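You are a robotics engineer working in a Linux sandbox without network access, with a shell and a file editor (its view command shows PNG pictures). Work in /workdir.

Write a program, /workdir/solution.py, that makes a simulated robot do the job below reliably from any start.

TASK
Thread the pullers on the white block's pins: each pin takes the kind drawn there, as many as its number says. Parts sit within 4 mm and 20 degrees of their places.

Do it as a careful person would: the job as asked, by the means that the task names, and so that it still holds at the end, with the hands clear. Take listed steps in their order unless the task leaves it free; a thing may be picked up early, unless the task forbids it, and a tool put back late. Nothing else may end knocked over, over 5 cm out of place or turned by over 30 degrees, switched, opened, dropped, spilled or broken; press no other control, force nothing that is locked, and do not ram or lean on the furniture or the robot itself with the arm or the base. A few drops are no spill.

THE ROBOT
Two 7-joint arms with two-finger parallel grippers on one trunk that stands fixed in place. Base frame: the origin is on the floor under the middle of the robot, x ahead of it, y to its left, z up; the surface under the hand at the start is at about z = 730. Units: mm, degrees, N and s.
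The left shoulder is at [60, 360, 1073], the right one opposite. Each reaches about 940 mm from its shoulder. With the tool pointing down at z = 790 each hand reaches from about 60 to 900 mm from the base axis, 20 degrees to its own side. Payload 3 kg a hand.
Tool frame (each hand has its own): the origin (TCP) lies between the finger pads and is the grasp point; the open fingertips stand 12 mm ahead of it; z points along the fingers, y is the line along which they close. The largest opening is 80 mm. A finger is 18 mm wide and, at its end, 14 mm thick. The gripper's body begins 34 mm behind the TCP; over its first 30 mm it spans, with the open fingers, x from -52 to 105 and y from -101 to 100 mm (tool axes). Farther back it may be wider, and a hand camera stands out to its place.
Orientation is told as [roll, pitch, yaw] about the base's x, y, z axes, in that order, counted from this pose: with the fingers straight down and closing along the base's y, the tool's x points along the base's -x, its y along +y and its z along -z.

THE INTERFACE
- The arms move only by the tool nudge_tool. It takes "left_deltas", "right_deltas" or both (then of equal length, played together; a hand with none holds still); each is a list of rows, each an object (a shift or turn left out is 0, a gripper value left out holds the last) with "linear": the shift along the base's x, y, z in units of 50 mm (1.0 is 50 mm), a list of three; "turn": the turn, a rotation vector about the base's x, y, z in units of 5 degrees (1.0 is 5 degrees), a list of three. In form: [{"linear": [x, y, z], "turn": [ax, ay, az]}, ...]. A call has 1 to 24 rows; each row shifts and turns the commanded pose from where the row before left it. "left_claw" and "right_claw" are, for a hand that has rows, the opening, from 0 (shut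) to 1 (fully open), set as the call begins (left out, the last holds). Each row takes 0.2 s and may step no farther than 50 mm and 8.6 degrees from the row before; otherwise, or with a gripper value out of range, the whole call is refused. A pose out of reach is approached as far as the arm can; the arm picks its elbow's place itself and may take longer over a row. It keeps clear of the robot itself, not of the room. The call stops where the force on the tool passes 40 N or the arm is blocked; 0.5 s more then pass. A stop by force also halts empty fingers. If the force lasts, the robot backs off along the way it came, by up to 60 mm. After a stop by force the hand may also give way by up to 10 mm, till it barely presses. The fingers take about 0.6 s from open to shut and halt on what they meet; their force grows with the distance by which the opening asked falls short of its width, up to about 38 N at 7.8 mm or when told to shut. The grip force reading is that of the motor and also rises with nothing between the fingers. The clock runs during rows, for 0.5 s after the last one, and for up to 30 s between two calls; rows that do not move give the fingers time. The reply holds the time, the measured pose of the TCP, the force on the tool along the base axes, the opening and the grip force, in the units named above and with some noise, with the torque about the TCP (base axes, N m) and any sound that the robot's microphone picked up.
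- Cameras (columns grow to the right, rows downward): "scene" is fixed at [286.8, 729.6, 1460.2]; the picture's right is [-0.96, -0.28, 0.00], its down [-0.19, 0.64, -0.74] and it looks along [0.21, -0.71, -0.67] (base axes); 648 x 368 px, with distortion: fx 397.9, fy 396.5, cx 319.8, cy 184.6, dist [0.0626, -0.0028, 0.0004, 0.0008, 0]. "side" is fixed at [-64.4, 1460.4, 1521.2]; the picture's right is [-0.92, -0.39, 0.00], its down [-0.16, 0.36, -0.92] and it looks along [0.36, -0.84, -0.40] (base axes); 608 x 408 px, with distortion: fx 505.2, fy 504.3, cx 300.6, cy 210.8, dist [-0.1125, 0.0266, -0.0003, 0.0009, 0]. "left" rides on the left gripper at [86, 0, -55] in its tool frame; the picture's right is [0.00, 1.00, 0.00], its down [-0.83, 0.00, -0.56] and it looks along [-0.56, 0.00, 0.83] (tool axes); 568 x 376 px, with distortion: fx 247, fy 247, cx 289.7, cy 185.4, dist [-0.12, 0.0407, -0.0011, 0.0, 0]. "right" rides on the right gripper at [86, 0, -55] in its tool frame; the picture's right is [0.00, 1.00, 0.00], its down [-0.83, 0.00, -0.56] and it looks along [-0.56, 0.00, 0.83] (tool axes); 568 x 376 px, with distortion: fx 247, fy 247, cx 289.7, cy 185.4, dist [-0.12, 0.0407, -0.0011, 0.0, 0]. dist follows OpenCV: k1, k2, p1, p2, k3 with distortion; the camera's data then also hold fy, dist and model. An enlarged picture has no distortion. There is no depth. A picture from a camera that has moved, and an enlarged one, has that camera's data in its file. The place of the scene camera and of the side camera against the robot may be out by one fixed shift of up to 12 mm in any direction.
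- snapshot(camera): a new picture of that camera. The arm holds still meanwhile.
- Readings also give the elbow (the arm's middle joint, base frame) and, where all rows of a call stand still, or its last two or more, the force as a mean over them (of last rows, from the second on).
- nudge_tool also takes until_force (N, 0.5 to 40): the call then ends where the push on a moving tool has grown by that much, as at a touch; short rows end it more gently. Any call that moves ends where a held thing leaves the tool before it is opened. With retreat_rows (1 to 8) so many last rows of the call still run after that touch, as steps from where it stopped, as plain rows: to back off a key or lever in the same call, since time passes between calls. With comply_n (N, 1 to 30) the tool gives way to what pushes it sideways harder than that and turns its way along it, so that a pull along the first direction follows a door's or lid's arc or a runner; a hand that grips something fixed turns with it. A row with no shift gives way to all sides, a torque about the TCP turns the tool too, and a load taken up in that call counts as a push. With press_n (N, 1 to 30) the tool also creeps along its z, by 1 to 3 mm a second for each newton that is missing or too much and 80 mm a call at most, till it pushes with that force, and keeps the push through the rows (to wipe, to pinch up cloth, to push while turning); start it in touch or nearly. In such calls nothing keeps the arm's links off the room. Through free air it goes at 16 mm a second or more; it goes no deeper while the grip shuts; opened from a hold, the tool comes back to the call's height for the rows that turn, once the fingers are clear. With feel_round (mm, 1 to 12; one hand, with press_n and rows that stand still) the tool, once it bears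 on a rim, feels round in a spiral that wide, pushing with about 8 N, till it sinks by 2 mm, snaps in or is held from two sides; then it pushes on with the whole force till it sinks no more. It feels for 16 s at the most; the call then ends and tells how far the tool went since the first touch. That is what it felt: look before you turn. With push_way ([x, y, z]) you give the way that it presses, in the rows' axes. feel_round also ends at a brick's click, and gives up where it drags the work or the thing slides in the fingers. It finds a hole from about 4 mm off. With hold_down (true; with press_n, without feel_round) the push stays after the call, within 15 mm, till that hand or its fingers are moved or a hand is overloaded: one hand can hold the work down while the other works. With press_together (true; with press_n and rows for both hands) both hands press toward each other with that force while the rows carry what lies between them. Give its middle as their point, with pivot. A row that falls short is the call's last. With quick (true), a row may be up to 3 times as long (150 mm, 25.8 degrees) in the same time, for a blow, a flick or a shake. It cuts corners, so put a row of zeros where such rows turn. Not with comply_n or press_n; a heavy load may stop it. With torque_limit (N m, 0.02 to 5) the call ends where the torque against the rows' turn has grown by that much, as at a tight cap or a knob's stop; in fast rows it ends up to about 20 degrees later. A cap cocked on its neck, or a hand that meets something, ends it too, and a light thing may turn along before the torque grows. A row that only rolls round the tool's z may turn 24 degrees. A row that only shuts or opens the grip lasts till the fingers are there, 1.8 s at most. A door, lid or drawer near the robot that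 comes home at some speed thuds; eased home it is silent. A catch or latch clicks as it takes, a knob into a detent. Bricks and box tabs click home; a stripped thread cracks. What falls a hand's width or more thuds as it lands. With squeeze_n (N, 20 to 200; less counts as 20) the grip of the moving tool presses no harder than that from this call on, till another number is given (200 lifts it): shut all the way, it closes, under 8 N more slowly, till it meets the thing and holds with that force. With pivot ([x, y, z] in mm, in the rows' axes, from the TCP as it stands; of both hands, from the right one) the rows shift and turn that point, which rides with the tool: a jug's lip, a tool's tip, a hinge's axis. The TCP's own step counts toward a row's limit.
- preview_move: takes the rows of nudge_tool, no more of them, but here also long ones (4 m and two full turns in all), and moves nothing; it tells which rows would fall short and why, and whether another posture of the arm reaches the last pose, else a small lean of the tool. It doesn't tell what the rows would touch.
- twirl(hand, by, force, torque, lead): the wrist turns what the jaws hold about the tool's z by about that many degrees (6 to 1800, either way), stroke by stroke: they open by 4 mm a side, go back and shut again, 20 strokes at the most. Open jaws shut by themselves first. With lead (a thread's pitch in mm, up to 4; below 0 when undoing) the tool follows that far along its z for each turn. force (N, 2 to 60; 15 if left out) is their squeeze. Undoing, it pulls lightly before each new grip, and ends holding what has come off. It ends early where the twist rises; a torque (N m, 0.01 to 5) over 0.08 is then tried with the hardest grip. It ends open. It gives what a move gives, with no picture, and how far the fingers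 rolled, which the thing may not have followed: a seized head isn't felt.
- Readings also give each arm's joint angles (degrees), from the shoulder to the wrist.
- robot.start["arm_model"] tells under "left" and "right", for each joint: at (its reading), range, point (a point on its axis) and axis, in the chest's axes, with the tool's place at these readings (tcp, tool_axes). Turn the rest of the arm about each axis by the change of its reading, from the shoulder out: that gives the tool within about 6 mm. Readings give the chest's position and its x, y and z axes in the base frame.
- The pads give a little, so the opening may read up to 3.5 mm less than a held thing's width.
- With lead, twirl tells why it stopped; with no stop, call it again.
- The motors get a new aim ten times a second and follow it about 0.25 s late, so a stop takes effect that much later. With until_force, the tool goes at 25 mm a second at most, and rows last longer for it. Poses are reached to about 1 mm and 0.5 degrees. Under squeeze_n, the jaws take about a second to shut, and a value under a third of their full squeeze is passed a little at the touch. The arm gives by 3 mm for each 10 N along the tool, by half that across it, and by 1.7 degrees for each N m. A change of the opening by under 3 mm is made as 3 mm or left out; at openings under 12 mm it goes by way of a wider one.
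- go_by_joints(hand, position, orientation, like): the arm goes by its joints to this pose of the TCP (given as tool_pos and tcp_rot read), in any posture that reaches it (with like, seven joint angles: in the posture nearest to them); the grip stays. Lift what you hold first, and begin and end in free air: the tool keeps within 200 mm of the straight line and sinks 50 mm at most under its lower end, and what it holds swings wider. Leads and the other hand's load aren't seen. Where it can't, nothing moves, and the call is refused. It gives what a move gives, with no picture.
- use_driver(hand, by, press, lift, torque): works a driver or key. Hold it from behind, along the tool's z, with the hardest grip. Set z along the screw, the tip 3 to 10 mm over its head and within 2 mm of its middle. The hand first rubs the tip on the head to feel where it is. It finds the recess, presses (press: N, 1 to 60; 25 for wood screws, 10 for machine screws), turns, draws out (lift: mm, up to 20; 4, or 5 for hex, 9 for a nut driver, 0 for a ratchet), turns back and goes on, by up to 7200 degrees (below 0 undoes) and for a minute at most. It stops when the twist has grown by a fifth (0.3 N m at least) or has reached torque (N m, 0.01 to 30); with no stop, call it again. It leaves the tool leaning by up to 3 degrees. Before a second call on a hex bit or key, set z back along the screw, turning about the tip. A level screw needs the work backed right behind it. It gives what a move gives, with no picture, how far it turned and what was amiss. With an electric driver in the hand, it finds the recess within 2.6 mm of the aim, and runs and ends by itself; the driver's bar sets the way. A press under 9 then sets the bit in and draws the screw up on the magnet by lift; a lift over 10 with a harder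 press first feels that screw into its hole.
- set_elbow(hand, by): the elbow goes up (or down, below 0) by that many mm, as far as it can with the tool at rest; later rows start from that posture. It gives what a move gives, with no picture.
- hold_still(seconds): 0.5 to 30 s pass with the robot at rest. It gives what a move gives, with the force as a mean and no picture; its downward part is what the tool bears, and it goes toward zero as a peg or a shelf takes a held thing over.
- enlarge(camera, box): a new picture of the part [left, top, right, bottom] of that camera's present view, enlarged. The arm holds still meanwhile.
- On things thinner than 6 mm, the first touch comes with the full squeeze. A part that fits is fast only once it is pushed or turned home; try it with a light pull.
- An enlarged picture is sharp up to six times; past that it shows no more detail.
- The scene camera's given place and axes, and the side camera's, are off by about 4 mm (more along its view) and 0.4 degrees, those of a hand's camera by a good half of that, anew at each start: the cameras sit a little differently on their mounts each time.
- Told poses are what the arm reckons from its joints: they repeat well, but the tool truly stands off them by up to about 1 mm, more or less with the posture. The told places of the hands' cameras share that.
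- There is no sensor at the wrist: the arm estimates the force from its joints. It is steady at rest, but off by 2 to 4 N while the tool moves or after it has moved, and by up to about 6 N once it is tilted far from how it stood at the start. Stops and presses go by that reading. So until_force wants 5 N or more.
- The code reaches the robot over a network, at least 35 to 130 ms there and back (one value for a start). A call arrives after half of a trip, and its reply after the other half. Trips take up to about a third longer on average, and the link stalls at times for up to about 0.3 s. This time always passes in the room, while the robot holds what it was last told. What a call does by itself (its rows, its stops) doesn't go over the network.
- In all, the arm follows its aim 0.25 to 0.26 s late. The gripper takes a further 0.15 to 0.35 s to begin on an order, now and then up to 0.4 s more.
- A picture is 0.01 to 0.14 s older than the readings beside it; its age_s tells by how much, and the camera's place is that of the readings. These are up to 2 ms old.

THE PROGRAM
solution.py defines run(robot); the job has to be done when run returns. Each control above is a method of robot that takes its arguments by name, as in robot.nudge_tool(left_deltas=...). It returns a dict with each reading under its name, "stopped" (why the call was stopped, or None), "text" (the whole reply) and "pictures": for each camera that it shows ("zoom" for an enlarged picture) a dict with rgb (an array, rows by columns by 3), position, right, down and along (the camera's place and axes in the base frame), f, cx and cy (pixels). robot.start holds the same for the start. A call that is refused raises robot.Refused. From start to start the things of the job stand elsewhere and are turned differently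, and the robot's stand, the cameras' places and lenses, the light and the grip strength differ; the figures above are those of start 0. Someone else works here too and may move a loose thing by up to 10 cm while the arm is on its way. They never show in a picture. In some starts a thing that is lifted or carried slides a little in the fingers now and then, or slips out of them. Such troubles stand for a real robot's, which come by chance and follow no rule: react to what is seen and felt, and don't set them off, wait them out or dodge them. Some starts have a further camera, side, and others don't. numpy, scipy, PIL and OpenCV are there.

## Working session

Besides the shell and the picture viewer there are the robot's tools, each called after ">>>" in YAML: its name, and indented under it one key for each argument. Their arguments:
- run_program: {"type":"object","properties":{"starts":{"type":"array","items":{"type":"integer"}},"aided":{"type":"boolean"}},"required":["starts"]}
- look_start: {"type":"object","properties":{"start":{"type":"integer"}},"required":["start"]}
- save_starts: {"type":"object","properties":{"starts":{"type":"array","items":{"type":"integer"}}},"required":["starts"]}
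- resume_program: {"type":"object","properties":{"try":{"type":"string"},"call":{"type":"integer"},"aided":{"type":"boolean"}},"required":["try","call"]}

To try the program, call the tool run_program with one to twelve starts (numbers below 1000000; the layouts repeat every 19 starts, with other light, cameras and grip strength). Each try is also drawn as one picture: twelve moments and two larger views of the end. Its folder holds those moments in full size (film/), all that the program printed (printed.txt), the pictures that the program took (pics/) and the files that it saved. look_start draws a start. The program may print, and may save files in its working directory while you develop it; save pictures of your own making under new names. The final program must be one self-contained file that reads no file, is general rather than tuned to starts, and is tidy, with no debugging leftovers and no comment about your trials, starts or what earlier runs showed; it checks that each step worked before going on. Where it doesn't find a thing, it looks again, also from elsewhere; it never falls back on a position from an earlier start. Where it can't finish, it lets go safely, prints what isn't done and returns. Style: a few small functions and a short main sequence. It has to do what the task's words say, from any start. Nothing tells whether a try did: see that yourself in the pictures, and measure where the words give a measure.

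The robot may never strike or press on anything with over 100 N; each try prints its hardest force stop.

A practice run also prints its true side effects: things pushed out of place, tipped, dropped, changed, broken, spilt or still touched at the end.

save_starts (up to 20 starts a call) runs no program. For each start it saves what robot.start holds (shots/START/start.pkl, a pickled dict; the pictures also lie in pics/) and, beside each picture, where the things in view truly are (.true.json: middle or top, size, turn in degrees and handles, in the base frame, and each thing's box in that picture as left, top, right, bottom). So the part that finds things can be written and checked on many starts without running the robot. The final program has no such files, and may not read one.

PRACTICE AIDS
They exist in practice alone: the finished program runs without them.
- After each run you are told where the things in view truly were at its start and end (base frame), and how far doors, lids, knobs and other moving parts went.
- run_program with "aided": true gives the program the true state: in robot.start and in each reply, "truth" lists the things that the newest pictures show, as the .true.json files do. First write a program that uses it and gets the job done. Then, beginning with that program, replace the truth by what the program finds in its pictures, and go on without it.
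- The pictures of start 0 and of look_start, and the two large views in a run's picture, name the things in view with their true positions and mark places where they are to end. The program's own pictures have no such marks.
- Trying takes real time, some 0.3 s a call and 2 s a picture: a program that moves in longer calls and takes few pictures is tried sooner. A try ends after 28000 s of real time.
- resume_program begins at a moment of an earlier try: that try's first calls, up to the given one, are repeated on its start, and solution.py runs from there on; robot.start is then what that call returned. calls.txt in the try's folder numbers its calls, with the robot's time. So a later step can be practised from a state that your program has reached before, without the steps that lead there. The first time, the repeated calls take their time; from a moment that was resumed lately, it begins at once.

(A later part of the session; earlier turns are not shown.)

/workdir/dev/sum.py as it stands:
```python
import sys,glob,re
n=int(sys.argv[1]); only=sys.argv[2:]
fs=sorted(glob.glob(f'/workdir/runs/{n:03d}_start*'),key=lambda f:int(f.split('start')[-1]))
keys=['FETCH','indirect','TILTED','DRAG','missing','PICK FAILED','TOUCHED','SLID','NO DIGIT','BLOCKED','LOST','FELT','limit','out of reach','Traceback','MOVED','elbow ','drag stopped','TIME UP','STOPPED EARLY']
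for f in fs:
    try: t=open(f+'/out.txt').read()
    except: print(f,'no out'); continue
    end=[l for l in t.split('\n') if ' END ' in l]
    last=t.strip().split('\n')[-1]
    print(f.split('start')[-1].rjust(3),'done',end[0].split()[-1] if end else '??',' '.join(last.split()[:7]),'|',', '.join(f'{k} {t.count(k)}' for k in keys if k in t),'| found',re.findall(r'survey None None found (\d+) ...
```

>>> run_program:
  starts: [4,11,15,16,17,18,0,1,2,5,6,8]
  aided: true

```text
start 4: the program ran to its end; ended at 1131 s after 776 calls; force stops 0; side effects: none; picture: runs/016_start4/film.png
truly, at the start (base frame, mm): ribbed bag puller middle [861.0, 332.0, 732.0], turned 74.0 degrees; ribbed bag puller middle [428.0, 107.0, 738.0], turned -41.0 degrees; ribbed bag puller middle [629.0, -271.0, 745.0], turned -98.0 degrees; ribbed bag puller middle [521.0, 419.0, 745.0], turned 59.0 degrees; ribbed bag puller middle [575.0, -295.0, 745.0], turned -43.0 degrees; ribbed bag puller middle [788.0, -235.0, 737.0], turned -49.0 degrees; ribbed bag puller middle [730.0, 405.0, 745.0], turned 145.0 degrees; ribbed bag puller middle [796.0, -304.0, 732.0], turned 15.0 degrees; teardrop bag puller middle [648.0, 306.0, 745.0], turned -177.0 degrees; teardrop bag puller middle [485.0, -79.0, 741.0], turned -15.0 degrees; teardrop bag puller middle [698.0, -307.0, 745.0], turned -148.0 degrees; teardrop bag puller middle [424.0, 174.0, 737.0], turned -47.0 degrees; teardrop bag puller middle [503.0, 115.0, 741.0], turned 142.0 degrees; teardrop bag puller middle [579.0, 324.0, 745.0], turned -73.0 degrees; long bag puller middle [727.0, -179.0, 745.0], turned 82.0 degrees; long bag puller middle [532.0, -271.0, 745.0], turned 84.0 degrees
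truly, at the end (base frame, mm): ribbed bag puller middle [583.0, 169.0, 791.0], turned -90.0 degrees; ribbed bag puller middle [582.0, 170.0, 786.0], turned -90.0 degrees; ribbed bag puller middle [583.0, -15.0, 791.0], turned -90.0 degrees; ribbed bag puller middle [582.0, 78.0, 791.0], turned -90.0 degrees; ribbed bag puller middle [582.0, -14.0, 786.0], turned -90.0 degrees; ribbed bag puller middle [582.0, 78.0, 786.0], turned -91.0 degrees; ribbed bag puller middle [583.0, 169.0, 796.0], turned -90.0 degrees; ribbed bag puller middle [582.0, -14.0, 796.0], turned -90.0 degrees; teardrop bag puller middle [640.0, 169.0, 791.0], turned -88.0 degrees; teardrop bag puller middle [640.0, -13.0, 791.0], turned -91.0 degrees; teardrop bag puller middle [640.0, -14.0, 796.0], turned -90.0 degrees; teardrop bag puller middle [640.0, 77.0, 786.0], turned -88.0 degrees; teardrop bag puller middle [640.0, -16.0, 786.0], turned -89.0 degrees; teardrop bag puller middle [640.0, 169.0, 786.0], turned -89.0 degrees; long bag puller middle [699.0, 72.0, 786.0], turned -90.0 degrees; long bag puller middle [699.0, -20.0, 786.0], turned -90.0 degrees

start 11: the program ran to its end; ended at 1133 s after 782 calls; force stops 0; side effects: none; picture: runs/016_start11/film.png
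truly, at the start (base frame, mm): ribbed bag puller middle [843.0, 178.0, 732.0], turned -157.0 degrees; ribbed bag puller middle [626.0, 128.0, 745.0], turned 14.0 degrees; ribbed bag puller middle [619.0, -454.0, 745.0], turned -18.0 degrees; ribbed bag puller middle [577.0, 290.0, 745.0], turned 110.0 degrees; ribbed bag puller middle [762.0, -515.0, 732.0], turned 27.0 degrees; ribbed bag puller middle [832.0, -314.0, 732.0], turned 80.0 degrees; ribbed bag puller middle [762.0, 299.0, 745.0], turned -168.0 degrees; ribbed bag puller middle [712.0, -364.0, 745.0], turned -16.0 degrees; teardrop bag puller middle [497.0, -98.0, 741.0], turned -164.0 degrees; teardrop bag puller middle [488.0, -421.0, 745.0], turned 90.0 degrees; teardrop bag puller middle [833.0, -193.0, 732.0], turned 151.0 degrees; teardrop bag puller middle [543.0, 356.0, 739.0], turned 7.0 degrees; teardrop bag puller middle [626.0, 248.0, 745.0], turned 77.0 degrees; teardrop bag puller middle [512.0, 64.0, 741.0], turned 11.0 degrees; long bag puller middle [757.0, -329.0, 745.0], turned 82.0 degrees; long bag puller middle [562.0, -421.0, 745.0], turned 84.0 degrees
truly, at the end (base frame, mm): ribbed bag puller middle [612.0, 19.0, 791.0], turned -90.0 degrees; ribbed bag puller middle [613.0, 19.0, 786.0], turned -90.0 degrees; ribbed bag puller middle [612.0, -164.0, 786.0], turned -90.0 degrees; ribbed bag puller middle [612.0, 18.0, 796.0], turned -90.0 degrees; ribbed bag puller middle [612.0, -165.0, 791.0], turned -90.0 degrees; ribbed bag puller middle [612.0, -73.0, 786.0], turned -90.0 degrees; ribbed bag puller middle [612.0, -73.0, 791.0], turned -91.0 degrees; ribbed bag puller middle [612.0, -165.0, 796.0], turned -90.0 degrees; teardrop bag puller middle [670.0, -163.0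, 786.0], turned -89.0 degrees; teardrop bag puller middle [670.0, -163.0, 796.0], turned -89.0 degrees; teardrop bag puller middle [670.0, -163.0, 791.0], turned -90.0 degrees; teardrop bag puller middle [671.0, 19.0, 791.0], turned -90.0 degrees; teardrop bag puller middle [670.0, 19.0, 786.0], turned -91.0 degrees; teardrop bag puller middle [671.0, -73.0, 786.0], turned -89.0 degrees; long bag puller middle [729.0, -79.0, 791.0], turned -91.0 degrees; long bag puller middle [729.0, -170.0, 786.0], turned -90.0 degrees

start 15: the program ran to its end; ended at 1568 s after 1046 calls; force stops 2, the hardest at 40 N; side effects: none; picture: runs/016_start15/film.png
truly, at the start (base frame, mm): ribbed bag puller middle [880.0, 367.0, 732.0], turned -114.0 degrees; ribbed bag puller middle [542.0, 150.0, 741.0], turned 32.0 degrees; ribbed bag puller middle [555.0, -56.0, 741.0], turned 47.0 degrees; ribbed bag puller middle [527.0, 252.0, 745.0], turned -139.0 degrees; ribbed bag puller middle [482.0, -130.0, 739.0], turned 114.0 degrees; ribbed bag puller middle [857.0, -344.0, 732.0], turned -129.0 degrees; ribbed bag puller middle [828.0, 111.0, 740.0], turned -51.0 degrees; ribbed bag puller middle [788.0, -362.0, 745.0], turned 179.0 degrees; teardrop bag puller middle [584.0, 384.0, 745.0], turned 49.0 degrees; teardrop bag puller middle [571.0, -199.0, 745.0], turned -97.0 degrees; teardrop bag puller middle [856.0, -202.0, 732.0], turned -169.0 degrees; teardrop bag puller middle [539.0, 72.0, 741.0], turned -55.0 degrees; teardrop bag puller middle [478.0, 404.0, 732.0], turned 99.0 degrees; teardrop bag puller middle [646.0, 296.0, 745.0], turned -167.0 degrees; long bag puller middle [777.0, -229.0, 745.0], turned 82.0 degrees; long bag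 puller middle [582.0, -321.0, 745.0], turned 84.0 degrees
truly, at the end (base frame, mm): ribbed bag puller middle [634.0, 119.0, 796.0], turned -87.0 degrees; ribbed bag puller middle [633.0, 120.0, 786.0], turned -90.0 degrees; ribbed bag puller middle [633.0, 28.0, 786.0], turned -90.0 degrees; ribbed bag puller middle [633.0, 120.0, 791.0], turned -90.0 degrees; ribbed bag puller middle [633.0, -64.0, 796.0], turned -90.0 degrees; ribbed bag puller middle [632.0, -64.0, 791.0], turned -90.0 degrees; ribbed bag puller middle [839.0, 116.0, 732.0], turned -50.0 degrees; ribbed bag puller middle [633.0, -64.0, 786.0], turned -89.0 degrees; teardrop bag puller middle [690.0, 120.0, 791.0], turned -92.0 degrees; teardrop bag puller middle [691.0, -63.0, 791.0], turned -89.0 degrees; teardrop bag puller middle [691.0, -63.0, 796.0], turned -89.0 degrees; teardrop bag puller middle [687.0, -64.0, 786.0], turned -104.0 degrees; teardrop bag puller middle [690.0, 121.0, 786.0], turned -90.0 degrees; teardrop bag puller middle [688.0, 28.0, 786.0], turned -96.0 degrees; long bag puller middle [749.0, 112.0, 786.0], turned -90.0 degrees; long bag puller middle [749.0, -71.0, 786.0], turned -90.0 degrees
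Not done: a pin for ribbed pullers holds 1 of 2.

start 16: the program ran to its end; ended at 1114 s after 734 calls; force stops 0; side effects: none; picture: runs/016_start16/film.png
truly, at the start (base frame, mm): ribbed bag puller middle [758.0, 159.0, 732.0], turned 9.0 degrees; ribbed bag puller middle [401.0, 41.0, 741.0], turned -158.0 degrees; ribbed bag puller middle [606.0, -463.0, 745.0], turned -118.0 degrees; ribbed bag puller middle [562.0, 164.0, 745.0], turned -154.0 degrees; ribbed bag puller middle [415.0, -93.0, 741.0], turned 129.0 degrees; ribbed bag puller middle [704.0, -412.0, 745.0], turned 86.0 degrees; ribbed bag puller middle [682.0, 227.0, 745.0], turned -77.0 degrees; ribbed bag puller middle [628.0, -329.0, 745.0], turned -87.0 degrees; teardrop bag puller middle [438.0, -164.0, 741.0], turned -88.0 degrees; teardrop bag puller middle [423.0, -335.0, 745.0], turned 107.0 degrees; teardrop bag puller middle [653.0, -398.0, 745.0], turned 109.0 degrees; teardrop bag puller middle [476.0, 207.0, 745.0], turned 111.0 degrees; teardrop bag puller middle [709.0, 365.0, 737.0], turned -121.0 degrees; teardrop bag puller middle [467.0, 131.0, 745.0], turned 74.0 degrees; long bag puller middle [677.0, -329.0, 745.0], turned 82.0 degrees; long bag puller middle [482.0, -421.0, 745.0], turned 84.0 degrees
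truly, at the end (base frame, mm): ribbed bag puller middle [532.0, 18.0, 791.0], turned -90.0 degrees; ribbed bag puller middle [532.0, 18.0, 786.0], turned -89.0 degrees; ribbed bag puller middle [533.0, -164.0, 786.0], turned -90.0 degrees; ribbed bag puller middle [533.0, 19.0, 796.0], turned -90.0 degrees; ribbed bag puller middle [532.0, -73.0, 786.0], turned -90.0 degrees; ribbed bag puller middle [533.0, -166.0, 791.0], turned -90.0 degrees; ribbed bag puller middle [532.0, -74.0, 791.0], turned -92.0 degrees; ribbed bag puller middle [532.0, -165.0, 796.0], turned -90.0 degrees; teardrop bag puller middle [590.0, -164.0, 791.0], turned -90.0 degrees; teardrop bag puller middle [590.0, -165.0, 786.0], turned -90.0 degrees; teardrop bag puller middle [591.0, -165.0, 796.0], turned -89.0 degrees; teardrop bag puller middle [591.0, 19.0, 791.0], turned -91.0 degrees; teardrop bag puller middle [590.0, 19.0, 786.0], turned -92.0 degrees; teardrop bag puller middle [590.0, -73.0, 786.0], turned -89.0 degrees; long bag puller middle [649.0, -80.0, 786.0], turned -89.0 degrees; long bag puller middle [648.0, -173.0, 786.0], turned -89.0 degrees

start 17: the program ran to its end; ended at 1408 s after 935 calls; force stops 3, the hardest at 40 N; side effects: none; picture: runs/016_start17/film.png
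truly, at the start (base frame, mm): ribbed bag puller middle [688.0, 284.0, 745.0], turned -71.0 degrees; ribbed bag puller middle [483.0, 466.0, 732.0], turned -150.0 degrees; ribbed bag puller middle [461.0, -23.0, 741.0], turned 113.0 degrees; ribbed bag puller middle [672.0, 457.0, 737.0], turned -180.0 degrees; ribbed bag puller middle [536.0, -414.0, 738.0], turned -72.0 degrees; ribbed bag puller middle [695.0, -359.0, 745.0], turned 89.0 degrees; ribbed bag puller middle [814.0, 264.0, 732.0], turned 109.0 degrees; ribbed bag puller middle [735.0, -122.0, 732.0], turned 106.0 degrees; teardrop bag puller middle [452.0, 182.0, 741.0], turned -87.0 degrees; teardrop bag puller middle [376.0, 26.0, 732.0], turned 85.0 degrees; teardrop bag puller middle [624.0, -211.0, 745.0], turned -53.0 degrees; teardrop bag puller middle [562.0, 414.0, 745.0], turned 80.0 degrees; teardrop bag puller middle [412.0, 125.0, 741.0], turned -2.0 degrees; teardrop bag puller middle [547.0, 227.0, 745.0], turned -160.0 degrees; long bag puller middle [677.0, -229.0, 745.0], turned 82.0 degrees; long bag puller middle [482.0, -321.0, 745.0], turned 84.0 degrees
truly, at the end (base frame, mm): ribbed bag puller middle [533.0, 119.0, 791.0], turned -90.0 degrees; ribbed bag puller middle [532.0, 28.0, 791.0], turned -96.0 degrees; ribbed bag puller middle [533.0, 27.0, 786.0], turned -90.0 degrees; ribbed bag puller middle [532.0, 118.0, 796.0], turned -96.0 degrees; ribbed bag puller middle [533.0, -64.0, 791.0], turned -90.0 degrees; ribbed bag puller middle [532.0, -65.0, 786.0], turned -89.0 degrees; ribbed bag puller middle [533.0, 119.0, 786.0], turned -90.0 degrees; ribbed bag puller middle [533.0, -65.0, 796.0], turned -89.0 degrees; teardrop bag puller middle [591.0, 27.0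, 786.0], turned -91.0 degrees; teardrop bag puller middle [591.0, -65.0, 791.0], turned -90.0 degrees; teardrop bag puller middle [591.0, -64.0, 796.0], turned -89.0 degrees; teardrop bag puller middle [591.0, 119.0, 786.0], turned -90.0 degrees; teardrop bag puller middle [591.0, -65.0, 786.0], turned -91.0 degrees; teardrop bag puller middle [591.0, 121.0, 791.0], turned -91.0 degrees; long bag puller middle [649.0, 20.0, 791.0], turned -90.0 degrees; long bag puller middle [650.0, -72.0, 786.0], turned -90.0 degrees

start 18: the program ran to its end; ended at 1099 s after 746 calls; force stops 0; side effects: none; picture: runs/016_start18/film.png
truly, at the start (base frame, mm): ribbed bag puller middle [760.0, 370.0, 732.0], turned 160.0 degrees; ribbed bag puller middle [499.0, 374.0, 745.0], turned -38.0 degrees; ribbed bag puller middle [481.0, -222.0, 745.0], turned 153.0 degrees; ribbed bag puller middle [470.0, 306.0, 745.0], turned 24.0 degrees; ribbed bag puller middle [454.0, -414.0, 732.0], turned 13.0 degrees; ribbed bag puller middle [755.0, -331.0, 732.0], turned -115.0 degrees; ribbed bag puller middle [652.0, 291.0, 745.0], turned -141.0 degrees; ribbed bag puller middle [679.0, -319.0, 745.0], turned 104.0 degrees; teardrop bag puller middle [516.0, 276.0, 745.0], turned 89.0 degrees; teardrop bag puller middle [451.0, -125.0, 741.0], turned -178.0 degrees; teardrop bag puller middle [745.0, -256.0, 732.0], turned -1.0 degrees; teardrop bag puller middle [463.0, 100.0, 741.0], turned 77.0 degrees; teardrop bag puller middle [427.0, 157.0, 741.0], turned 82.0 degrees; teardrop bag puller middle [410.0, 51.0, 741.0], turned -117.0 degrees; long bag puller middle [677.0, -229.0, 745.0], turned 82.0 degrees; long bag puller middle [482.0, -321.0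, 745.0], turned 84.0 degrees
truly, at the end (base frame, mm): ribbed bag puller middle [533.0, 119.0, 796.0], turned -90.0 degrees; ribbed bag puller middle [533.0, 28.0, 791.0], turned -90.0 degrees; ribbed bag puller middle [532.0, 26.0, 786.0], turned -90.0 degrees; ribbed bag puller middle [532.0, 119.0, 786.0], turned -90.0 degrees; ribbed bag puller middle [532.0, -65.0, 786.0], turned -91.0 degrees; ribbed bag puller middle [533.0, -65.0, 796.0], turned -89.0 degrees; ribbed bag puller middle [533.0, 119.0, 791.0], turned -91.0 degrees; ribbed bag puller middle [533.0, -65.0, 791.0], turned -89.0 degrees; teardrop bag puller middle [590.0, 120.0, 786.0], turned -91.0 degrees; teardrop bag puller middle [590.0, -65.0, 791.0], turned -91.0 degrees; teardrop bag puller middle [591.0, -64.0, 796.0], turned -92.0 degrees; teardrop bag puller middle [591.0, 27.0, 786.0], turned -90.0 degrees; teardrop bag puller middle [589.0, 120.0, 791.0], turned -91.0 degrees; teardrop bag puller middle [591.0, -65.0, 786.0], turned -89.0 degrees; long bag puller middle [648.0, 21.0, 786.0], turned -91.0 degrees; long bag puller middle [648.0, -73.0, 786.0], turned -89.0 degrees

start 0: the program ran to its end; ended at 1180 s after 817 calls; force stops 0; side effects: none; picture: runs/016_start0/film.png
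truly, at the start (base frame, mm): ribbed bag puller middle [796.0, 181.0, 732.0], turned 72.0 degrees; ribbed bag puller middle [587.0, 251.0, 745.0], turned -58.0 degrees; ribbed bag puller middle [742.0, -475.0, 745.0], turned -176.0 degrees; ribbed bag puller middle [473.0, 362.0, 732.0], turned 2.0 degrees; ribbed bag puller middle [425.0, -321.0, 732.0], turned -80.0 degrees; ribbed bag puller middle [767.0, -110.0, 741.0], turned 85.0 degrees; ribbed bag puller middle [749.0, 150.0, 745.0], turned -66.0 degrees; ribbed bag puller middle [681.0, -400.0, 745.0], turned -88.0 degrees; teardrop bag puller middle [498.0, -20.0, 741.0], turned -149.0 degrees; teardrop bag puller middle [505.0, -337.0, 745.0], turned -125.0 degrees; teardrop bag puller middle [673.0, -458.0, 745.0], turned -77.0 degrees; teardrop bag puller middle [715.0, 365.0, 738.0], turned 73.0 degrees; teardrop bag puller middle [488.0, 44.0, 741.0], turned -161.0 degrees; teardrop bag puller middle [629.0, 300.0, 745.0], turned -6.0 degrees; long bag puller middle [727.0, -329.0, 745.0], turned 82.0 degrees; long bag puller middle [532.0, -421.0, 745.0], turned 84.0 degrees
truly, at the end (base frame, mm): ribbed bag puller middle [583.0, 19.0, 796.0], turned -90.0 degrees; ribbed bag puller middle [583.0, -73.0, 786.0], turned -91.0 degrees; ribbed bag puller middle [582.0, -165.0, 786.0], turned -90.0 degrees; ribbed bag puller middle [583.0, -73.0, 791.0], turned -90.0 degrees; ribbed bag puller middle [582.0, -165.0, 796.0], turned -90.0 degrees; ribbed bag puller middle [583.0, 18.0, 786.0], turned -89.0 degrees; ribbed bag puller middle [582.0, 19.0, 791.0], turned -91.0 degrees; ribbed bag puller middle [583.0, -165.0, 791.0], turned -89.0 degrees; teardrop bag puller middle [641.0, -165.0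, 786.0], turned -91.0 degrees; teardrop bag puller middle [641.0, -165.0, 791.0], turned -89.0 degrees; teardrop bag puller middle [641.0, -165.0, 796.0], turned -90.0 degrees; teardrop bag puller middle [642.0, 20.0, 791.0], turned -84.0 degrees; teardrop bag puller middle [641.0, -73.0, 786.0], turned -88.0 degrees; teardrop bag puller middle [639.0, 19.0, 786.0], turned -93.0 degrees; long bag puller middle [699.0, -80.0, 786.0], turned -90.0 degrees; long bag puller middle [698.0, -171.0, 786.0], turned -90.0 degrees

start 1: the program ran to its end; ended at 1357 s after 885 calls; force stops 0; side effects: none; picture: runs/016_start1/film.png
truly, at the start (base frame, mm): ribbed bag puller middle [811.0, 184.0, 732.0], turned 56.0 degrees; ribbed bag puller middle [385.0, -58.0, 741.0], turned -44.0 degrees; ribbed bag puller middle [537.0, -497.0, 745.0], turned 91.0 degrees; ribbed bag puller middle [455.0, 130.0, 745.0], turned 128.0 degrees; ribbed bag puller middle [432.0, -362.0, 745.0], turned 144.0 degrees; ribbed bag puller middle [664.0, -294.0, 741.0], turned 175.0 degrees; ribbed bag puller middle [737.0, 179.0, 732.0], turned -162.0 degrees; ribbed bag puller middle [663.0, -200.0, 741.0], turned 110.0 degrees; teardrop bag puller middle [374.0, 78.0, 745.0], turned 4.0 degrees; teardrop bag puller middle [367.0, -514.0, 745.0], turned 161.0 degrees; teardrop bag puller middle [708.0, -376.0, 732.0], turned 150.0 degrees; teardrop bag puller middle [527.0, 167.0, 745.0], turned 131.0 degrees; teardrop bag puller middle [455.0, 312.0, 732.0], turned 1.0 degrees; teardrop bag puller middle [396.0, -177.0, 741.0], turned -110.0 degrees; long bag puller middle [627.0, -379.0, 745.0], turned 82.0 degrees; long bag puller middle [432.0, -471.0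, 745.0], turned 84.0 degrees
truly, at the end (base frame, mm): ribbed bag puller middle [482.0, -31.0, 791.0], turned -90.0 degrees; ribbed bag puller middle [483.0, -123.0, 791.0], turned -90.0 degrees; ribbed bag puller middle [483.0, -214.0, 786.0], turned -89.0 degrees; ribbed bag puller middle [482.0, -31.0, 786.0], turned -89.0 degrees; ribbed bag puller middle [482.0, -215.0, 791.0], turned -90.0 degrees; ribbed bag puller middle [483.0, -215.0, 796.0], turned -90.0 degrees; ribbed bag puller middle [482.0, -32.0, 796.0], turned -92.0 degrees; ribbed bag puller middle [483.0, -122.0, 786.0], turned -90.0 degrees; teardrop bag puller middle [540.0, -30.0, 791.0], turned -90.0 degrees; teardrop bag puller middle [541.0, -123.0, 786.0], turned -89.0 degrees; teardrop bag puller middle [540.0, -214.0, 796.0], turned -90.0 degrees; teardrop bag puller middle [541.0, -214.0, 786.0], turned -90.0 degrees; teardrop bag puller middle [541.0, -30.0, 786.0], turned -90.0 degrees; teardrop bag puller middle [540.0, -215.0, 791.0], turned -90.0 degrees; long bag puller middle [600.0, -128.0, 786.0], turned -88.0 degrees; long bag puller middle [599.0, -221.0, 786.0], turned -89.0 degrees

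start 2: the program ran to its end; ended at 1223 s after 817 calls; force stops 1, the hardest at 40 N; side effects: none; picture: runs/016_start2/film.png
truly, at the start (base frame, mm): ribbed bag puller middle [872.0, 244.0, 732.0], turned 147.0 degrees; ribbed bag puller middle [450.0, 8.0, 741.0], turned -72.0 degrees; ribbed bag puller middle [466.0, -412.0, 745.0], turned -33.0 degrees; ribbed bag puller middle [539.0, 364.0, 745.0], turned -138.0 degrees; ribbed bag puller middle [596.0, -402.0, 745.0], turned 93.0 degrees; ribbed bag puller middle [741.0, -385.0, 745.0], turned 169.0 degrees; ribbed bag puller middle [782.0, 123.0, 739.0], turned 18.0 degrees; ribbed bag puller middle [685.0, -316.0, 745.0], turned 91.0 degrees; teardrop bag puller middle [426.0, -89.0, 736.0], turned -77.0 degrees; teardrop bag puller middle [462.0, -143.0, 741.0], turned 11.0 degrees; teardrop bag puller middle [678.0, -371.0, 745.0], turned -97.0 degrees; teardrop bag puller middle [535.0, 217.0, 745.0], turned 95.0 degrees; teardrop bag puller middle [649.0, 416.0, 737.0], turned -69.0 degrees; teardrop bag puller middle [494.0, 74.0, 741.0], turned -32.0 degrees; long bag puller middle [727.0, -279.0, 745.0], turned 82.0 degrees; long bag puller middle [532.0, -371.0, 745.0], turned 84.0 degrees
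truly, at the end (base frame, mm): ribbed bag puller middle [582.0, 70.0, 796.0], turned -90.0 degrees; ribbed bag puller middle [582.0, 69.0, 786.0], turned -91.0 degrees; ribbed bag puller middle [583.0, -114.0, 791.0], turned -90.0 degrees; ribbed bag puller middle [582.0, -24.0, 791.0], turned -89.0 degrees; ribbed bag puller middle [582.0, -115.0, 786.0], turned -89.0 degrees; ribbed bag puller middle [583.0, -23.0, 786.0], turned -89.0 degrees; ribbed bag puller middle [580.0, 69.0, 791.0], turned -96.0 degrees; ribbed bag puller middle [582.0, -115.0, 796.0], turned -90.0 degrees; teardrop bag puller middle [641.0, -115.0, 791.0], turned -89.0 degrees; teardrop bag puller middle [640.0, -114.0, 786.0], turned -89.0 degrees; teardrop bag puller middle [641.0, -114.0, 796.0], turned -90.0 degrees; teardrop bag puller middle [640.0, 69.0, 791.0], turned -90.0 degrees; teardrop bag puller middle [640.0, 69.0, 786.0], turned -91.0 degrees; teardrop bag puller middle [641.0, -23.0, 786.0], turned -86.0 degrees; long bag puller middle [698.0, -30.0, 791.0], turned -89.0 degrees; long bag puller middle [699.0, -122.0, 786.0], turned -89.0 degrees

start 5: the program ran to its end; ended at 1064 s after 732 calls; force stops 0; side effects: none; picture: runs/016_start5/film.png
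truly, at the start (base frame, mm): ribbed bag puller middle [648.0, 228.0, 745.0], turned 69.0 degrees; ribbed bag puller middle [601.0, 141.0, 741.0], turned -1.0 degrees; ribbed bag puller middle [508.0, 277.0, 745.0], turned -163.0 degrees; ribbed bag puller middle [557.0, -387.0, 745.0], turned -84.0 degrees; ribbed bag puller middle [741.0, -324.0, 737.0], turned 11.0 degrees; ribbed bag puller middle [691.0, 310.0, 745.0], turned -137.0 degrees; ribbed bag puller middle [734.0, -149.0, 738.0], turned -1.0 degrees; teardrop bag puller middle [426.0, 258.0, 745.0], turned -128.0 degrees; teardrop bag puller middle [430.0, -286.0, 745.0], turned -115.0 degrees; teardrop bag puller middle [628.0, -371.0, 745.0], turned -97.0 degrees; teardrop bag puller middle [409.0, -6.0, 741.0], turned -131.0 degrees; teardrop bag puller middle [527.0, 222.0, 745.0], turned -49.0 degrees; teardrop bag puller middle [394.0, 66.0, 741.0], turned -83.0 degrees; long bag puller middle [677.0, -279.0, 745.0], turned 82.0 degrees; long bag puller middle [482.0, -371.0, 745.0], turned 84.0 degrees; long bag puller middle [433.0, 321.0, 745.0], turned 90.0 degrees
truly, at the end (base frame, mm): ribbed bag puller middle [533.0, 69.0, 786.0], turned -90.0 degrees; ribbed bag puller middle [533.0, 68.0, 791.0], turned -90.0 degrees; ribbed bag puller middle [532.0, -115.0, 796.0], turned -91.0 degrees; ribbed bag puller middle [532.0, 69.0, 796.0], turned -90.0 degrees; ribbed bag puller middle [532.0, -114.0, 786.0], turned -90.0 degrees; ribbed bag puller middle [533.0, -115.0, 791.0], turned -90.0 degrees; ribbed bag puller middle [533.0, -22.0, 791.0], turned -90.0 degrees; ribbed bag puller middle [533.0, -23.0, 786.0], turned -90.0 degrees; teardrop bag puller middle [591.0, 70.0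, 786.0], turned -91.0 degrees; teardrop bag puller middle [591.0, -114.0, 791.0], turned -91.0 degrees; teardrop bag puller middle [591.0, -114.0, 796.0], turned -91.0 degrees; teardrop bag puller middle [591.0, -114.0, 786.0], turned -90.0 degrees; teardrop bag puller middle [589.0, 70.0, 791.0], turned -96.0 degrees; teardrop bag puller middle [591.0, -23.0, 786.0], turned -87.0 degrees; long bag puller middle [648.0, -30.0, 786.0], turned -90.0 degrees; long bag puller middle [648.0, -122.0, 786.0], turned -90.0 degrees

start 6: the program ran to its end; ended at 1209 s after 836 calls; force stops 0; side effects: none; picture: runs/016_start6/film.png
truly, at the start (base frame, mm): ribbed bag puller middle [733.0, 347.0, 738.0], turned 67.0 degrees; ribbed bag puller middle [450.0, 107.0, 741.0], turned 136.0 degrees; ribbed bag puller middle [439.0, -364.0, 745.0], turned -47.0 degrees; ribbed bag puller middle [437.0, 194.0, 741.0], turned 17.0 degrees; ribbed bag puller middle [532.0, -357.0, 745.0], turned 64.0 degrees; ribbed bag puller middle [736.0, -170.0, 732.0], turned 104.0 degrees; ribbed bag puller middle [671.0, 329.0, 745.0], turned -65.0 degrees; ribbed bag puller middle [628.0, -229.0, 745.0], turned -87.0 degrees; teardrop bag puller middle [515.0, 300.0, 745.0], turned -177.0 degrees; teardrop bag puller middle [380.0, -244.0, 738.0], turned 99.0 degrees; teardrop bag puller middle [626.0, -300.0, 745.0], turned -33.0 degrees; teardrop bag puller middle [511.0, 232.0, 745.0], turned 67.0 degrees; teardrop bag puller middle [606.0, 465.0, 738.0], turned 72.0 degrees; teardrop bag puller middle [585.0, 290.0, 745.0], turned 9.0 degrees; long bag puller middle [677.0, -229.0, 745.0], turned 82.0 degrees; long bag puller middle [482.0, -321.0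, 745.0], turned 84.0 degrees
truly, at the end (base frame, mm): ribbed bag puller middle [533.0, 119.0, 791.0], turned -90.0 degrees; ribbed bag puller middle [533.0, 28.0, 791.0], turned -89.0 degrees; ribbed bag puller middle [533.0, -65.0, 791.0], turned -90.0 degrees; ribbed bag puller middle [533.0, 119.0, 786.0], turned -90.0 degrees; ribbed bag puller middle [533.0, -64.0, 786.0], turned -90.0 degrees; ribbed bag puller middle [533.0, 28.0, 786.0], turned -89.0 degrees; ribbed bag puller middle [533.0, 118.0, 796.0], turned -90.0 degrees; ribbed bag puller middle [532.0, -65.0, 796.0], turned -90.0 degrees; teardrop bag puller middle [590.0, 121.0, 791.0], turned -89.0 degrees; teardrop bag puller middle [591.0, -64.0, 791.0], turned -89.0 degrees; teardrop bag puller middle [591.0, -64.0, 796.0], turned -89.0 degrees; teardrop bag puller middle [590.0, -64.0, 786.0], turned -93.0 degrees; teardrop bag puller middle [591.0, 120.0, 786.0], turned -90.0 degrees; teardrop bag puller middle [590.0, 28.0, 786.0], turned -90.0 degrees; long bag puller middle [649.0, 20.0, 786.0], turned -90.0 degrees; long bag puller middle [649.0, -72.0, 786.0], turned -90.0 degrees

start 8: the program ran to its end; ended at 1439 s after 1006 calls; force stops 1, the hardest at 40 N; side effects: none; picture: runs/016_start8/film.png
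truly, at the start (base frame, mm): ribbed bag puller middle [753.0, 19.0, 732.0], turned 83.0 degrees; ribbed bag puller middle [457.0, 32.0, 741.0], turned -178.0 degrees; ribbed bag puller middle [427.0, 172.0, 745.0], turned 164.0 degrees; ribbed bag puller middle [685.0, -424.0, 745.0], turned 9.0 degrees; ribbed bag puller middle [741.0, -312.0, 732.0], turned -109.0 degrees; ribbed bag puller middle [690.0, 294.0, 745.0], turned -172.0 degrees; ribbed bag puller middle [638.0, -377.0, 745.0], turned 0.0 degrees; teardrop bag puller middle [534.0, 229.0, 745.0], turned -55.0 degrees; teardrop bag puller middle [541.0, -419.0, 745.0], turned 174.0 degrees; teardrop bag puller middle [727.0, -163.0, 738.0], turned -96.0 degrees; teardrop bag puller middle [548.0, 326.0, 745.0], turned -137.0 degrees; teardrop bag puller middle [428.0, 122.0, 741.0], turned 74.0 degrees; teardrop bag puller middle [398.0, 36.0, 741.0], turned -93.0 degrees; long bag puller middle [677.0, -279.0, 745.0], turned 82.0 degrees; long bag puller middle [482.0, -371.0, 745.0], turned 84.0 degrees; long bag puller middle [433.0, 321.0, 745.0], turned 90.0 degrees
truly, at the end (base frame, mm): ribbed bag puller middle [533.0, 69.0, 791.0], turned -89.0 degrees; ribbed bag puller middle [533.0, 69.0, 786.0], turned -90.0 degrees; ribbed bag puller middle [533.0, -24.0, 786.0], turned -90.0 degrees; ribbed bag puller middle [532.0, 70.0, 796.0], turned -90.0 degrees; ribbed bag puller middle [533.0, -116.0, 791.0], turned -90.0 degrees; ribbed bag puller middle [532.0, -115.0, 796.0], turned -93.0 degrees; ribbed bag puller middle [532.0, -23.0, 791.0], turned -89.0 degrees; ribbed bag puller middle [532.0, -115.0, 786.0], turned -90.0 degrees; teardrop bag puller middle [590.0, 69.0, 791.0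], turned -90.0 degrees; teardrop bag puller middle [591.0, -115.0, 796.0], turned -91.0 degrees; teardrop bag puller middle [590.0, -113.0, 791.0], turned -91.0 degrees; teardrop bag puller middle [590.0, 69.0, 786.0], turned -93.0 degrees; teardrop bag puller middle [591.0, -23.0, 786.0], turned -90.0 degrees; teardrop bag puller middle [590.0, -115.0, 786.0], turned -91.0 degrees; long bag puller middle [648.0, -30.0, 786.0], turned -90.0 degrees; long bag puller middle [648.0, -122.0, 786.0], turned -90.0 degrees
```

```bash
cd /workdir && python3 dev/sum.py 16; grep -v "elbow\|   found\|pin " runs/016_start15/out.txt | grep -n -A14 "FETCH ribbed \[8[23]" | cut -c1-220 | head -150
```

```text
  0 done 20 817 1179.6 cpu 41.36 elbows -447.90 414.90 | FETCH 31, indirect 9, TILTED 4, DRAG 2, out of reach 65, elbow  130 | found ['20']
  1 done 20 885 1357.4 cpu 43.09 elbows -467.00 435.00 | FETCH 35, indirect 11, TILTED 2, DRAG 3, missing 1, TOUCHED 1, out of reach 79, elbow  158 | found ['20']
  2 done 20 817 1222.8 cpu 43.25 elbows -438.90 383.10 | FETCH 32, indirect 8, TILTED 3, DRAG 2, PICK FAILED 1, TOUCHED 1, SLID 1, limit 1, out of reach 54, elbow  108 | found ['20']
  4 done 20 776 1131.1 cpu 40.27 elbows -405.80 488.00 | FETCH 29, indirect 8, TILTED 3, DRAG 1, out of reach 60, elbow  120 | found ['20']
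  5 done 20 732 1064.4 cpu 38.32 elbows -471.10 422.20 | FETCH 26, indirect 5, TILTED 2, SLID 1, out of reach 64, elbow  128 | found ['20']
  6 done 20 836 1209.1 cpu 43.97 elbows -415.00 442.90 | FETCH 31, indirect 10, TILTED 4, DRAG 1, out of reach 61, elbow  122 | found ['20']
  8 done 20 1006 1438.8 cpu 56.31 elbows -457.80 415.10 | FETCH 44, indirect 15, TILTED 6, DRAG 7, missing 3, PICK FAILED 3, SLID 1, limit 2, out of reach 79, elbow  158, drag stopped 1 | found ['20']
 11 done 20 782 1132.7 cpu 39.44 elbows -450.00 386.90 | FETCH 29, indirect 9, TILTED 1, out of reach 69, elbow  138 | found ['20']
 15 done 19 1046 1568.0 cpu 71.78 elbows -433.10 450.00 | FETCH 41, indirect 9, TILTED 3, DRAG 13, LOST 1, limit 4, out of reach 97, elbow  194, drag stopped 2 | found ['20', '2', '4']
 16 done 20 734 1114.3 cpu 36.78 elbows -456.00 411.20 | FETCH 27, indirect 7, TILTED 2, out of reach 61, elbow  122 | found ['20']
 17 done 20 935 1408.2 cpu 55.01 elbows -422.80 447.90 | FETCH 36, indirect 12, TILTED 2, DRAG 3, missing 1, TOUCHED 1, limit 6, out of reach 72, elbow  144, drag stopped 3 | found ['20', '1']
 18 done 20 746 1098.7 cpu 39.22 elbows -423.10 436.10 | FETCH 28, indirect 6, missing 2, out of reach 62, elbow  124 | found ['22']
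67: 244  380.4 FETCH ribbed [827.4 112.7 739.0] try 1 left
68- 254  395.6   #31 above ribbed [819.4 122.5 739.0 308.8 0.0 0.0] score 0.61 ground 9.00
69- 257  398.6   #32 inspect ribbed [818.1 122.3 741.3 309.7 15.3 -17.4] score 0.72 floor 739.00 flat 0.53 off 1.21 chose TILTED
70- 257  398.6    DRAG [824.8 118.3 758.9 320.0 -8.0 0.0] [24.0 41.6 0.0]
71- 260  404.9   #33 hover ribbed [818.6 123.2 741.3 309.6 15.3 -17.4] score 0.82 by [0.5 0.8 -0.0]
72- 264  415.2    dragged [0.2 -0.4 -1.9 0.1 -0.1 0.2] [23.8 40.4 -4.6 -0.0 -0.1 0.0] [-1.7, 0.2, -0.3]
73- 265  416.6 FETCH ribbed [542.1 151.4 743.0] try 1 left
74- 268  420.1   #34 above ribbed [530.4 144.1 739.0 31.7 0.0 0.0] score 0.82 ground 0.00
75- 268  420.1    grasp left [527.8 142.5 752.0 31.7 0.0 0.0] 13.96 21.96 8.98 direct
76- 273  427.5   #35 hover ribbed [529.7 144.8 739.0 32.0 0.0 0.0] score 0.88 by [-0.7 0.7 0.3]
77- 279  436.5    shut 12.80 13.96 22.00 [0.1 -1.9 0.5 -0.1 0.1 0.1]
78- 284  443.7   #36 digit None [631.7 134.4 784.0 -90.0 0.0 0.0] marks [([1.6, -0.1], 225, 3, 3)]
79- 285  443.7   #37 held ribbed [3.9 0.9 -13.5 0.9 -0.1 -0.1] score 0.63 by [0.0 -0.8 0.5] prior [3.9 1.7 -13.5 0.4 -0.1 -0.1] name left gap 12.80
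80- 288  446.6    over [0.4 0.2 -0.4 0.0 0.0 0.0] truth ribb [17.4 0.4 -11.1] yaw 0.9 tilt 0
81- 289  451.8    threading [0.2 -0.3 -0.4 0.0 -0.1 0.0] [-3.8, -0.4, 3.8] 12.80 
--
88: 310  479.5 FETCH ribbed [838.0 116.5 732.5] try 3 left
89- 314  483.2   #42 above ribbed [829.0 127.4 730.0 310.3 0.0 0.0] score 0.80 ground 9.00
90- 317  486.1   #43 inspect ribbed [828.7 127.1 730.5 310.7 -0.9 -3.4] score 0.85 floor 730.00 flat 0.84 off 0.40 chose TILTED
91- 317  486.1    DRAG [850.7 115.9 751.5 170.0 24.0 -8.0] [26.4 98.5 0.0]
92- 319  488.7   #44 hover ribbed [829.2 126.6 730.5 311.2 -0.9 -3.4] score 0.44 by [0.4 -0.6 0.5]
93: 324  494.9 FETCH ribbed [838.5 116.2 733.2] try 4 left
94- 328  498.7   #45 above ribbed [829.1 128.0 730.0 310.3 0.0 0.0] score 0.80 ground 9.00
95- 330  500.6   #46 inspect ribbed [828.7 127.3 730.2 311.4 -6.4 -1.3] score 0.74 floor 730.00 flat 0.83 off 0.88 chose flat
96- 330  500.6    DRAG [850.7 116.4 750.6 170.0 24.0 -8.0] [26.4 98.5 0.0]
97- 332  503.3   #47 hover ribbed [829.1 127.2 730.0 310.8 0.0 0.0] score 0.48 by [0.1 -0.8 0.5]
98: 337  509.6 FETCH ribbed [838.3 116.6 732.5] try 5 left
99- 340  512.0   #48 above ribbed [828.8 127.6 730.0 310.3 0.0 0.0] score 0.81 ground 9.00
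100- 342  514.0   #49 inspect ribbed [828.6 127.2 730.0 310.8 -0.3 -1.9] score 0.82 floor 730.00 flat 0.83 off 0.46 chose flat
101- 342  514.0    DRAG [849.1 111.3 749.2 180.0 24.0 0.0] [31.1 115.9 0.0]
102- 344  516.7   #50 hover ribbed [829.0 127.2 730.0 310.8 0.0 0.0] score 0.63 by [0.2 -0.4 0.5]
103- 347  521.4 FETCH ribbed [527.8 252.6 745.7] try 1 left
104- 351  526.6   #51 above ribbed [537.4 261.7 743.0 221.5 0.0 0.0] score 0.82 ground 0.00
105- 351  526.6    grasp left [539.7 263.7 755.0 -138.5 0.0 0.0] 13.96 21.96 8.47 direct
106- 359  541.4   #52 hover ribbed [538.0 261.1 743.0 221.2 0.0 0.0] score 0.88 by [0.6 -0.5 -0.3]
107- 364  549.6    shut 13.00 13.96 21.50 [0.7 -0.4 1.2 -0.2 -0.2 0.1]
108- 369  555.0   #53 digit None [631.7 134.4 784.0 -90.0 0.0 0.0] marks [([1.7, -0.2], 225, 3, 3)]
109- 370  555.0   #54 held ribbed [3.9 0.4 -13.2 -1.7 0.2 -0.1] score 0.58 by [0.7 1.2 -1.6] prior [3.2 -0.8 -13.2 -0.1 0.2 -0.1] name left gap 13.00
110- 371  556.5    over [-0.3 -0.1 0.3 -0.1 0.1 0.1] truth ribb [17.6 -0.1 -10.5] yaw -1.6 tilt 1
111- 372  561.2    threading [0.2 -0.1 -0.3 -0.1 0.0 0.1] [-1.8, 0.8, 1.5] 13.00 
112- 375  564.8   #55 seated ribbed [634.1 134.3 789.0 -89.8 0.0 0.0] score 0.48 off [0.7 0.1 0.2]
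--
293: 844 1283.7 FETCH ribbed [838.2 116.6 732.5] try 6 left
294- 849 1291.1   #138 above ribbed [829.3 127.5 730.0 310.6 0.0 0.0] score 0.80 ground 9.00
295- 852 1293.9   #139 inspect ribbed [829.3 127.2 729.8 310.8 -0.7 -1.9] score 0.84 floor 730.00 flat 0.84 off 0.36 chose flat
296- 852 1293.9    DRAG [851.1 116.0 750.6 170.0 24.0 -8.0] [24.8 92.7 0.0]
297- 854 1296.9   #140 hover ribbed [829.1 127.1 730.0 310.7 0.0 0.0] score 0.47 by [-0.2 -0.4 0.1]
298: 857 1301.5 FETCH ribbed [838.2 116.5 732.5] try 7 left
299- 861 1305.2   #141 above ribbed [829.1 128.0 730.0 310.4 0.0 0.0] score 0.79 ground 9.00
300- 864 1307.9   #142 inspect ribbed [828.9 127.2 729.5 311.4 -6.7 -1.8] score 0.75 floor 730.00 flat 0.84 off 0.85 chose flat
301- 864 1307.9    DRAG [850.8 116.4 750.6 170.0 24.0 -8.0] [26.4 98.5 0.0]
302- 866 1310.5   #143 hover ribbed [829.0 127.5 730.0 310.7 0.0 0.0] score 0.47 by [-0.1 -0.5 0.3]
303: 870 1315.9 FETCH ribbed [838.1 116.9 732.5] try 8 left
304- 874 1319.5   #144 above ribbed [829.0 127.8 730.0 310.3 0.0 0.0] score 0.79 ground 9.00
305- 878 1323.2   #145 inspect ribbed [828.7 127.3 730.1 310.8 -0.9 -1.9] score 0.80 floor 730.00 flat 0.83 off 0.56 chose flat
306- 878 1323.2    DRAG [849.5 106.5 749.2 180.0 24.0 0.0] [23.3 86.9 0.0]
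307- 880 1325.9   #146 hover ribbed [829.0 127.0 730.0 310.9 0.0 0.0] score 0.72 by [0.0 -0.8 0.7]
308: 883 1330.9 FETCH ribbed [838.2 116.4 732.5] try 9 left
309- 886 1333.2   #147 above ribbed [829.1 127.7 730.0 310.5 0.0 0.0] score 0.78 ground 9.00
310- 888 1335.2   #148 inspect ribbed [829.0 127.2 729.8 311.3 -3.8 -1.8] score 0.82 floor 730.00 flat 0.84 off 0.57 chose flat
311- 888 1335.2    DRAG [850.8 116.2 750.6 170.0 24.0 -8.0] [26.4 98.5 0.0]
312- 890 1337.6   #149 hover ribbed [829.2 127.2 730.0 310.7 0.0 0.0] score 0.43 by [0.1 -0.6 0.2]
313: 895 1343.9 FETCH ribbed [838.3 116.5 732.5] try 10 left
314- 899 1347.4   #150 above ribbed [829.0 127.9 730.0 310.3 0.0 0.0] score 0.80 ground 9.00
315- 901 1349.5   #151 inspect ribbed [828.7 127.3 729.7 311.2 -5.7 -2.3] score 0.80 floor 730.00 flat 0.84 off 0.63 chose flat
316- 901 1349.5    DRAG [849.2 111.6 749.2 180.0 24.0 0.0] [23.3 86.9 0.0]
317- 903 1352.4   #152 hover ribbed [828.9 127.0 730.0 310.7 0.0 0.0] score 0.58 by [-0.0 -0.9 0.3]
318: 908 1358.8 FETCH ribbed [838.1 116.4 732.5] try 11 left
319- 911 1361.1   #153 above ribbed [829.1 127.6 730.0 310.6 0.0 0.0] score 0.76 ground 9.00
320- 914 1363.9   #154 inspect ribbed [829.0 127.4 730.1 310.7 -0.4 -2.0] score 0.84 floor 730.00 flat 0.83 off 0.14 chose flat
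321- 914 1363.9    DRAG [850.8 116.1 750.6 170.0 24.0 -8.0] [26.4 98.5 0.0]
322- 916 1366.4   #155 hover ribbed [829.2 127.1 730.0 310.6 0.0 0.0] score 0.51 by [0.1 -0.4 0.0]
323: 920 1371.8 FETCH ribbed [838.3 116.5 732.5] try 12 left
324- 924 1375.2   #156 above ribbed [829.0 127.8 730.0 310.3 0.0 0.0] score 0.79 ground 9.00
325- 927 1378.0   #157 inspect ribbed [828.8 127.2 729.5 311.1 -5.5 -2.0] score 0.78 floor 730.00 flat 0.83 off 0.70 chose flat
326- 927 1378.0    DRAG [849.2 111.4 749.2 180.0 24.0 0.0] [23.3 86.9 0.0]
327- 929 1380.8   #158 hover ribbed [829.2 126.9 730.0 310.7 0.0 0.0] score 0.56 by [0.3 -0.9 0.4]
328- 938 1391.1   #159 follow None [689.3 25.7 0.0 0.4 0.0 0.0] score 0.68 by [-0.4 -0.5 0.0]
329- 940 1392.9   #160 end None None left 1
330- 942 1395.0   #161 end None None left 1
331- 982 1462.7   #162 survey None None found 2
332- 988 1476.8   #163 follow None [690.2 26.3 0.0 0.2 0.0 0.0] score 0.69 by [0.6 0.0 -0.1]
333- 991 1479.5   #164 end None None left 2
334- 994 1482.4   #165 end None None left 2
335-1035 1546.5   #166 survey None None found 4
336-1039 1555.6   #167 follow None [689.9 26.1 0.0 0.3 0.0 0.0] score 0.70 by [0.2 -0.1 0.0]
337-1041 1557.4   #168 end None None left 4
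```

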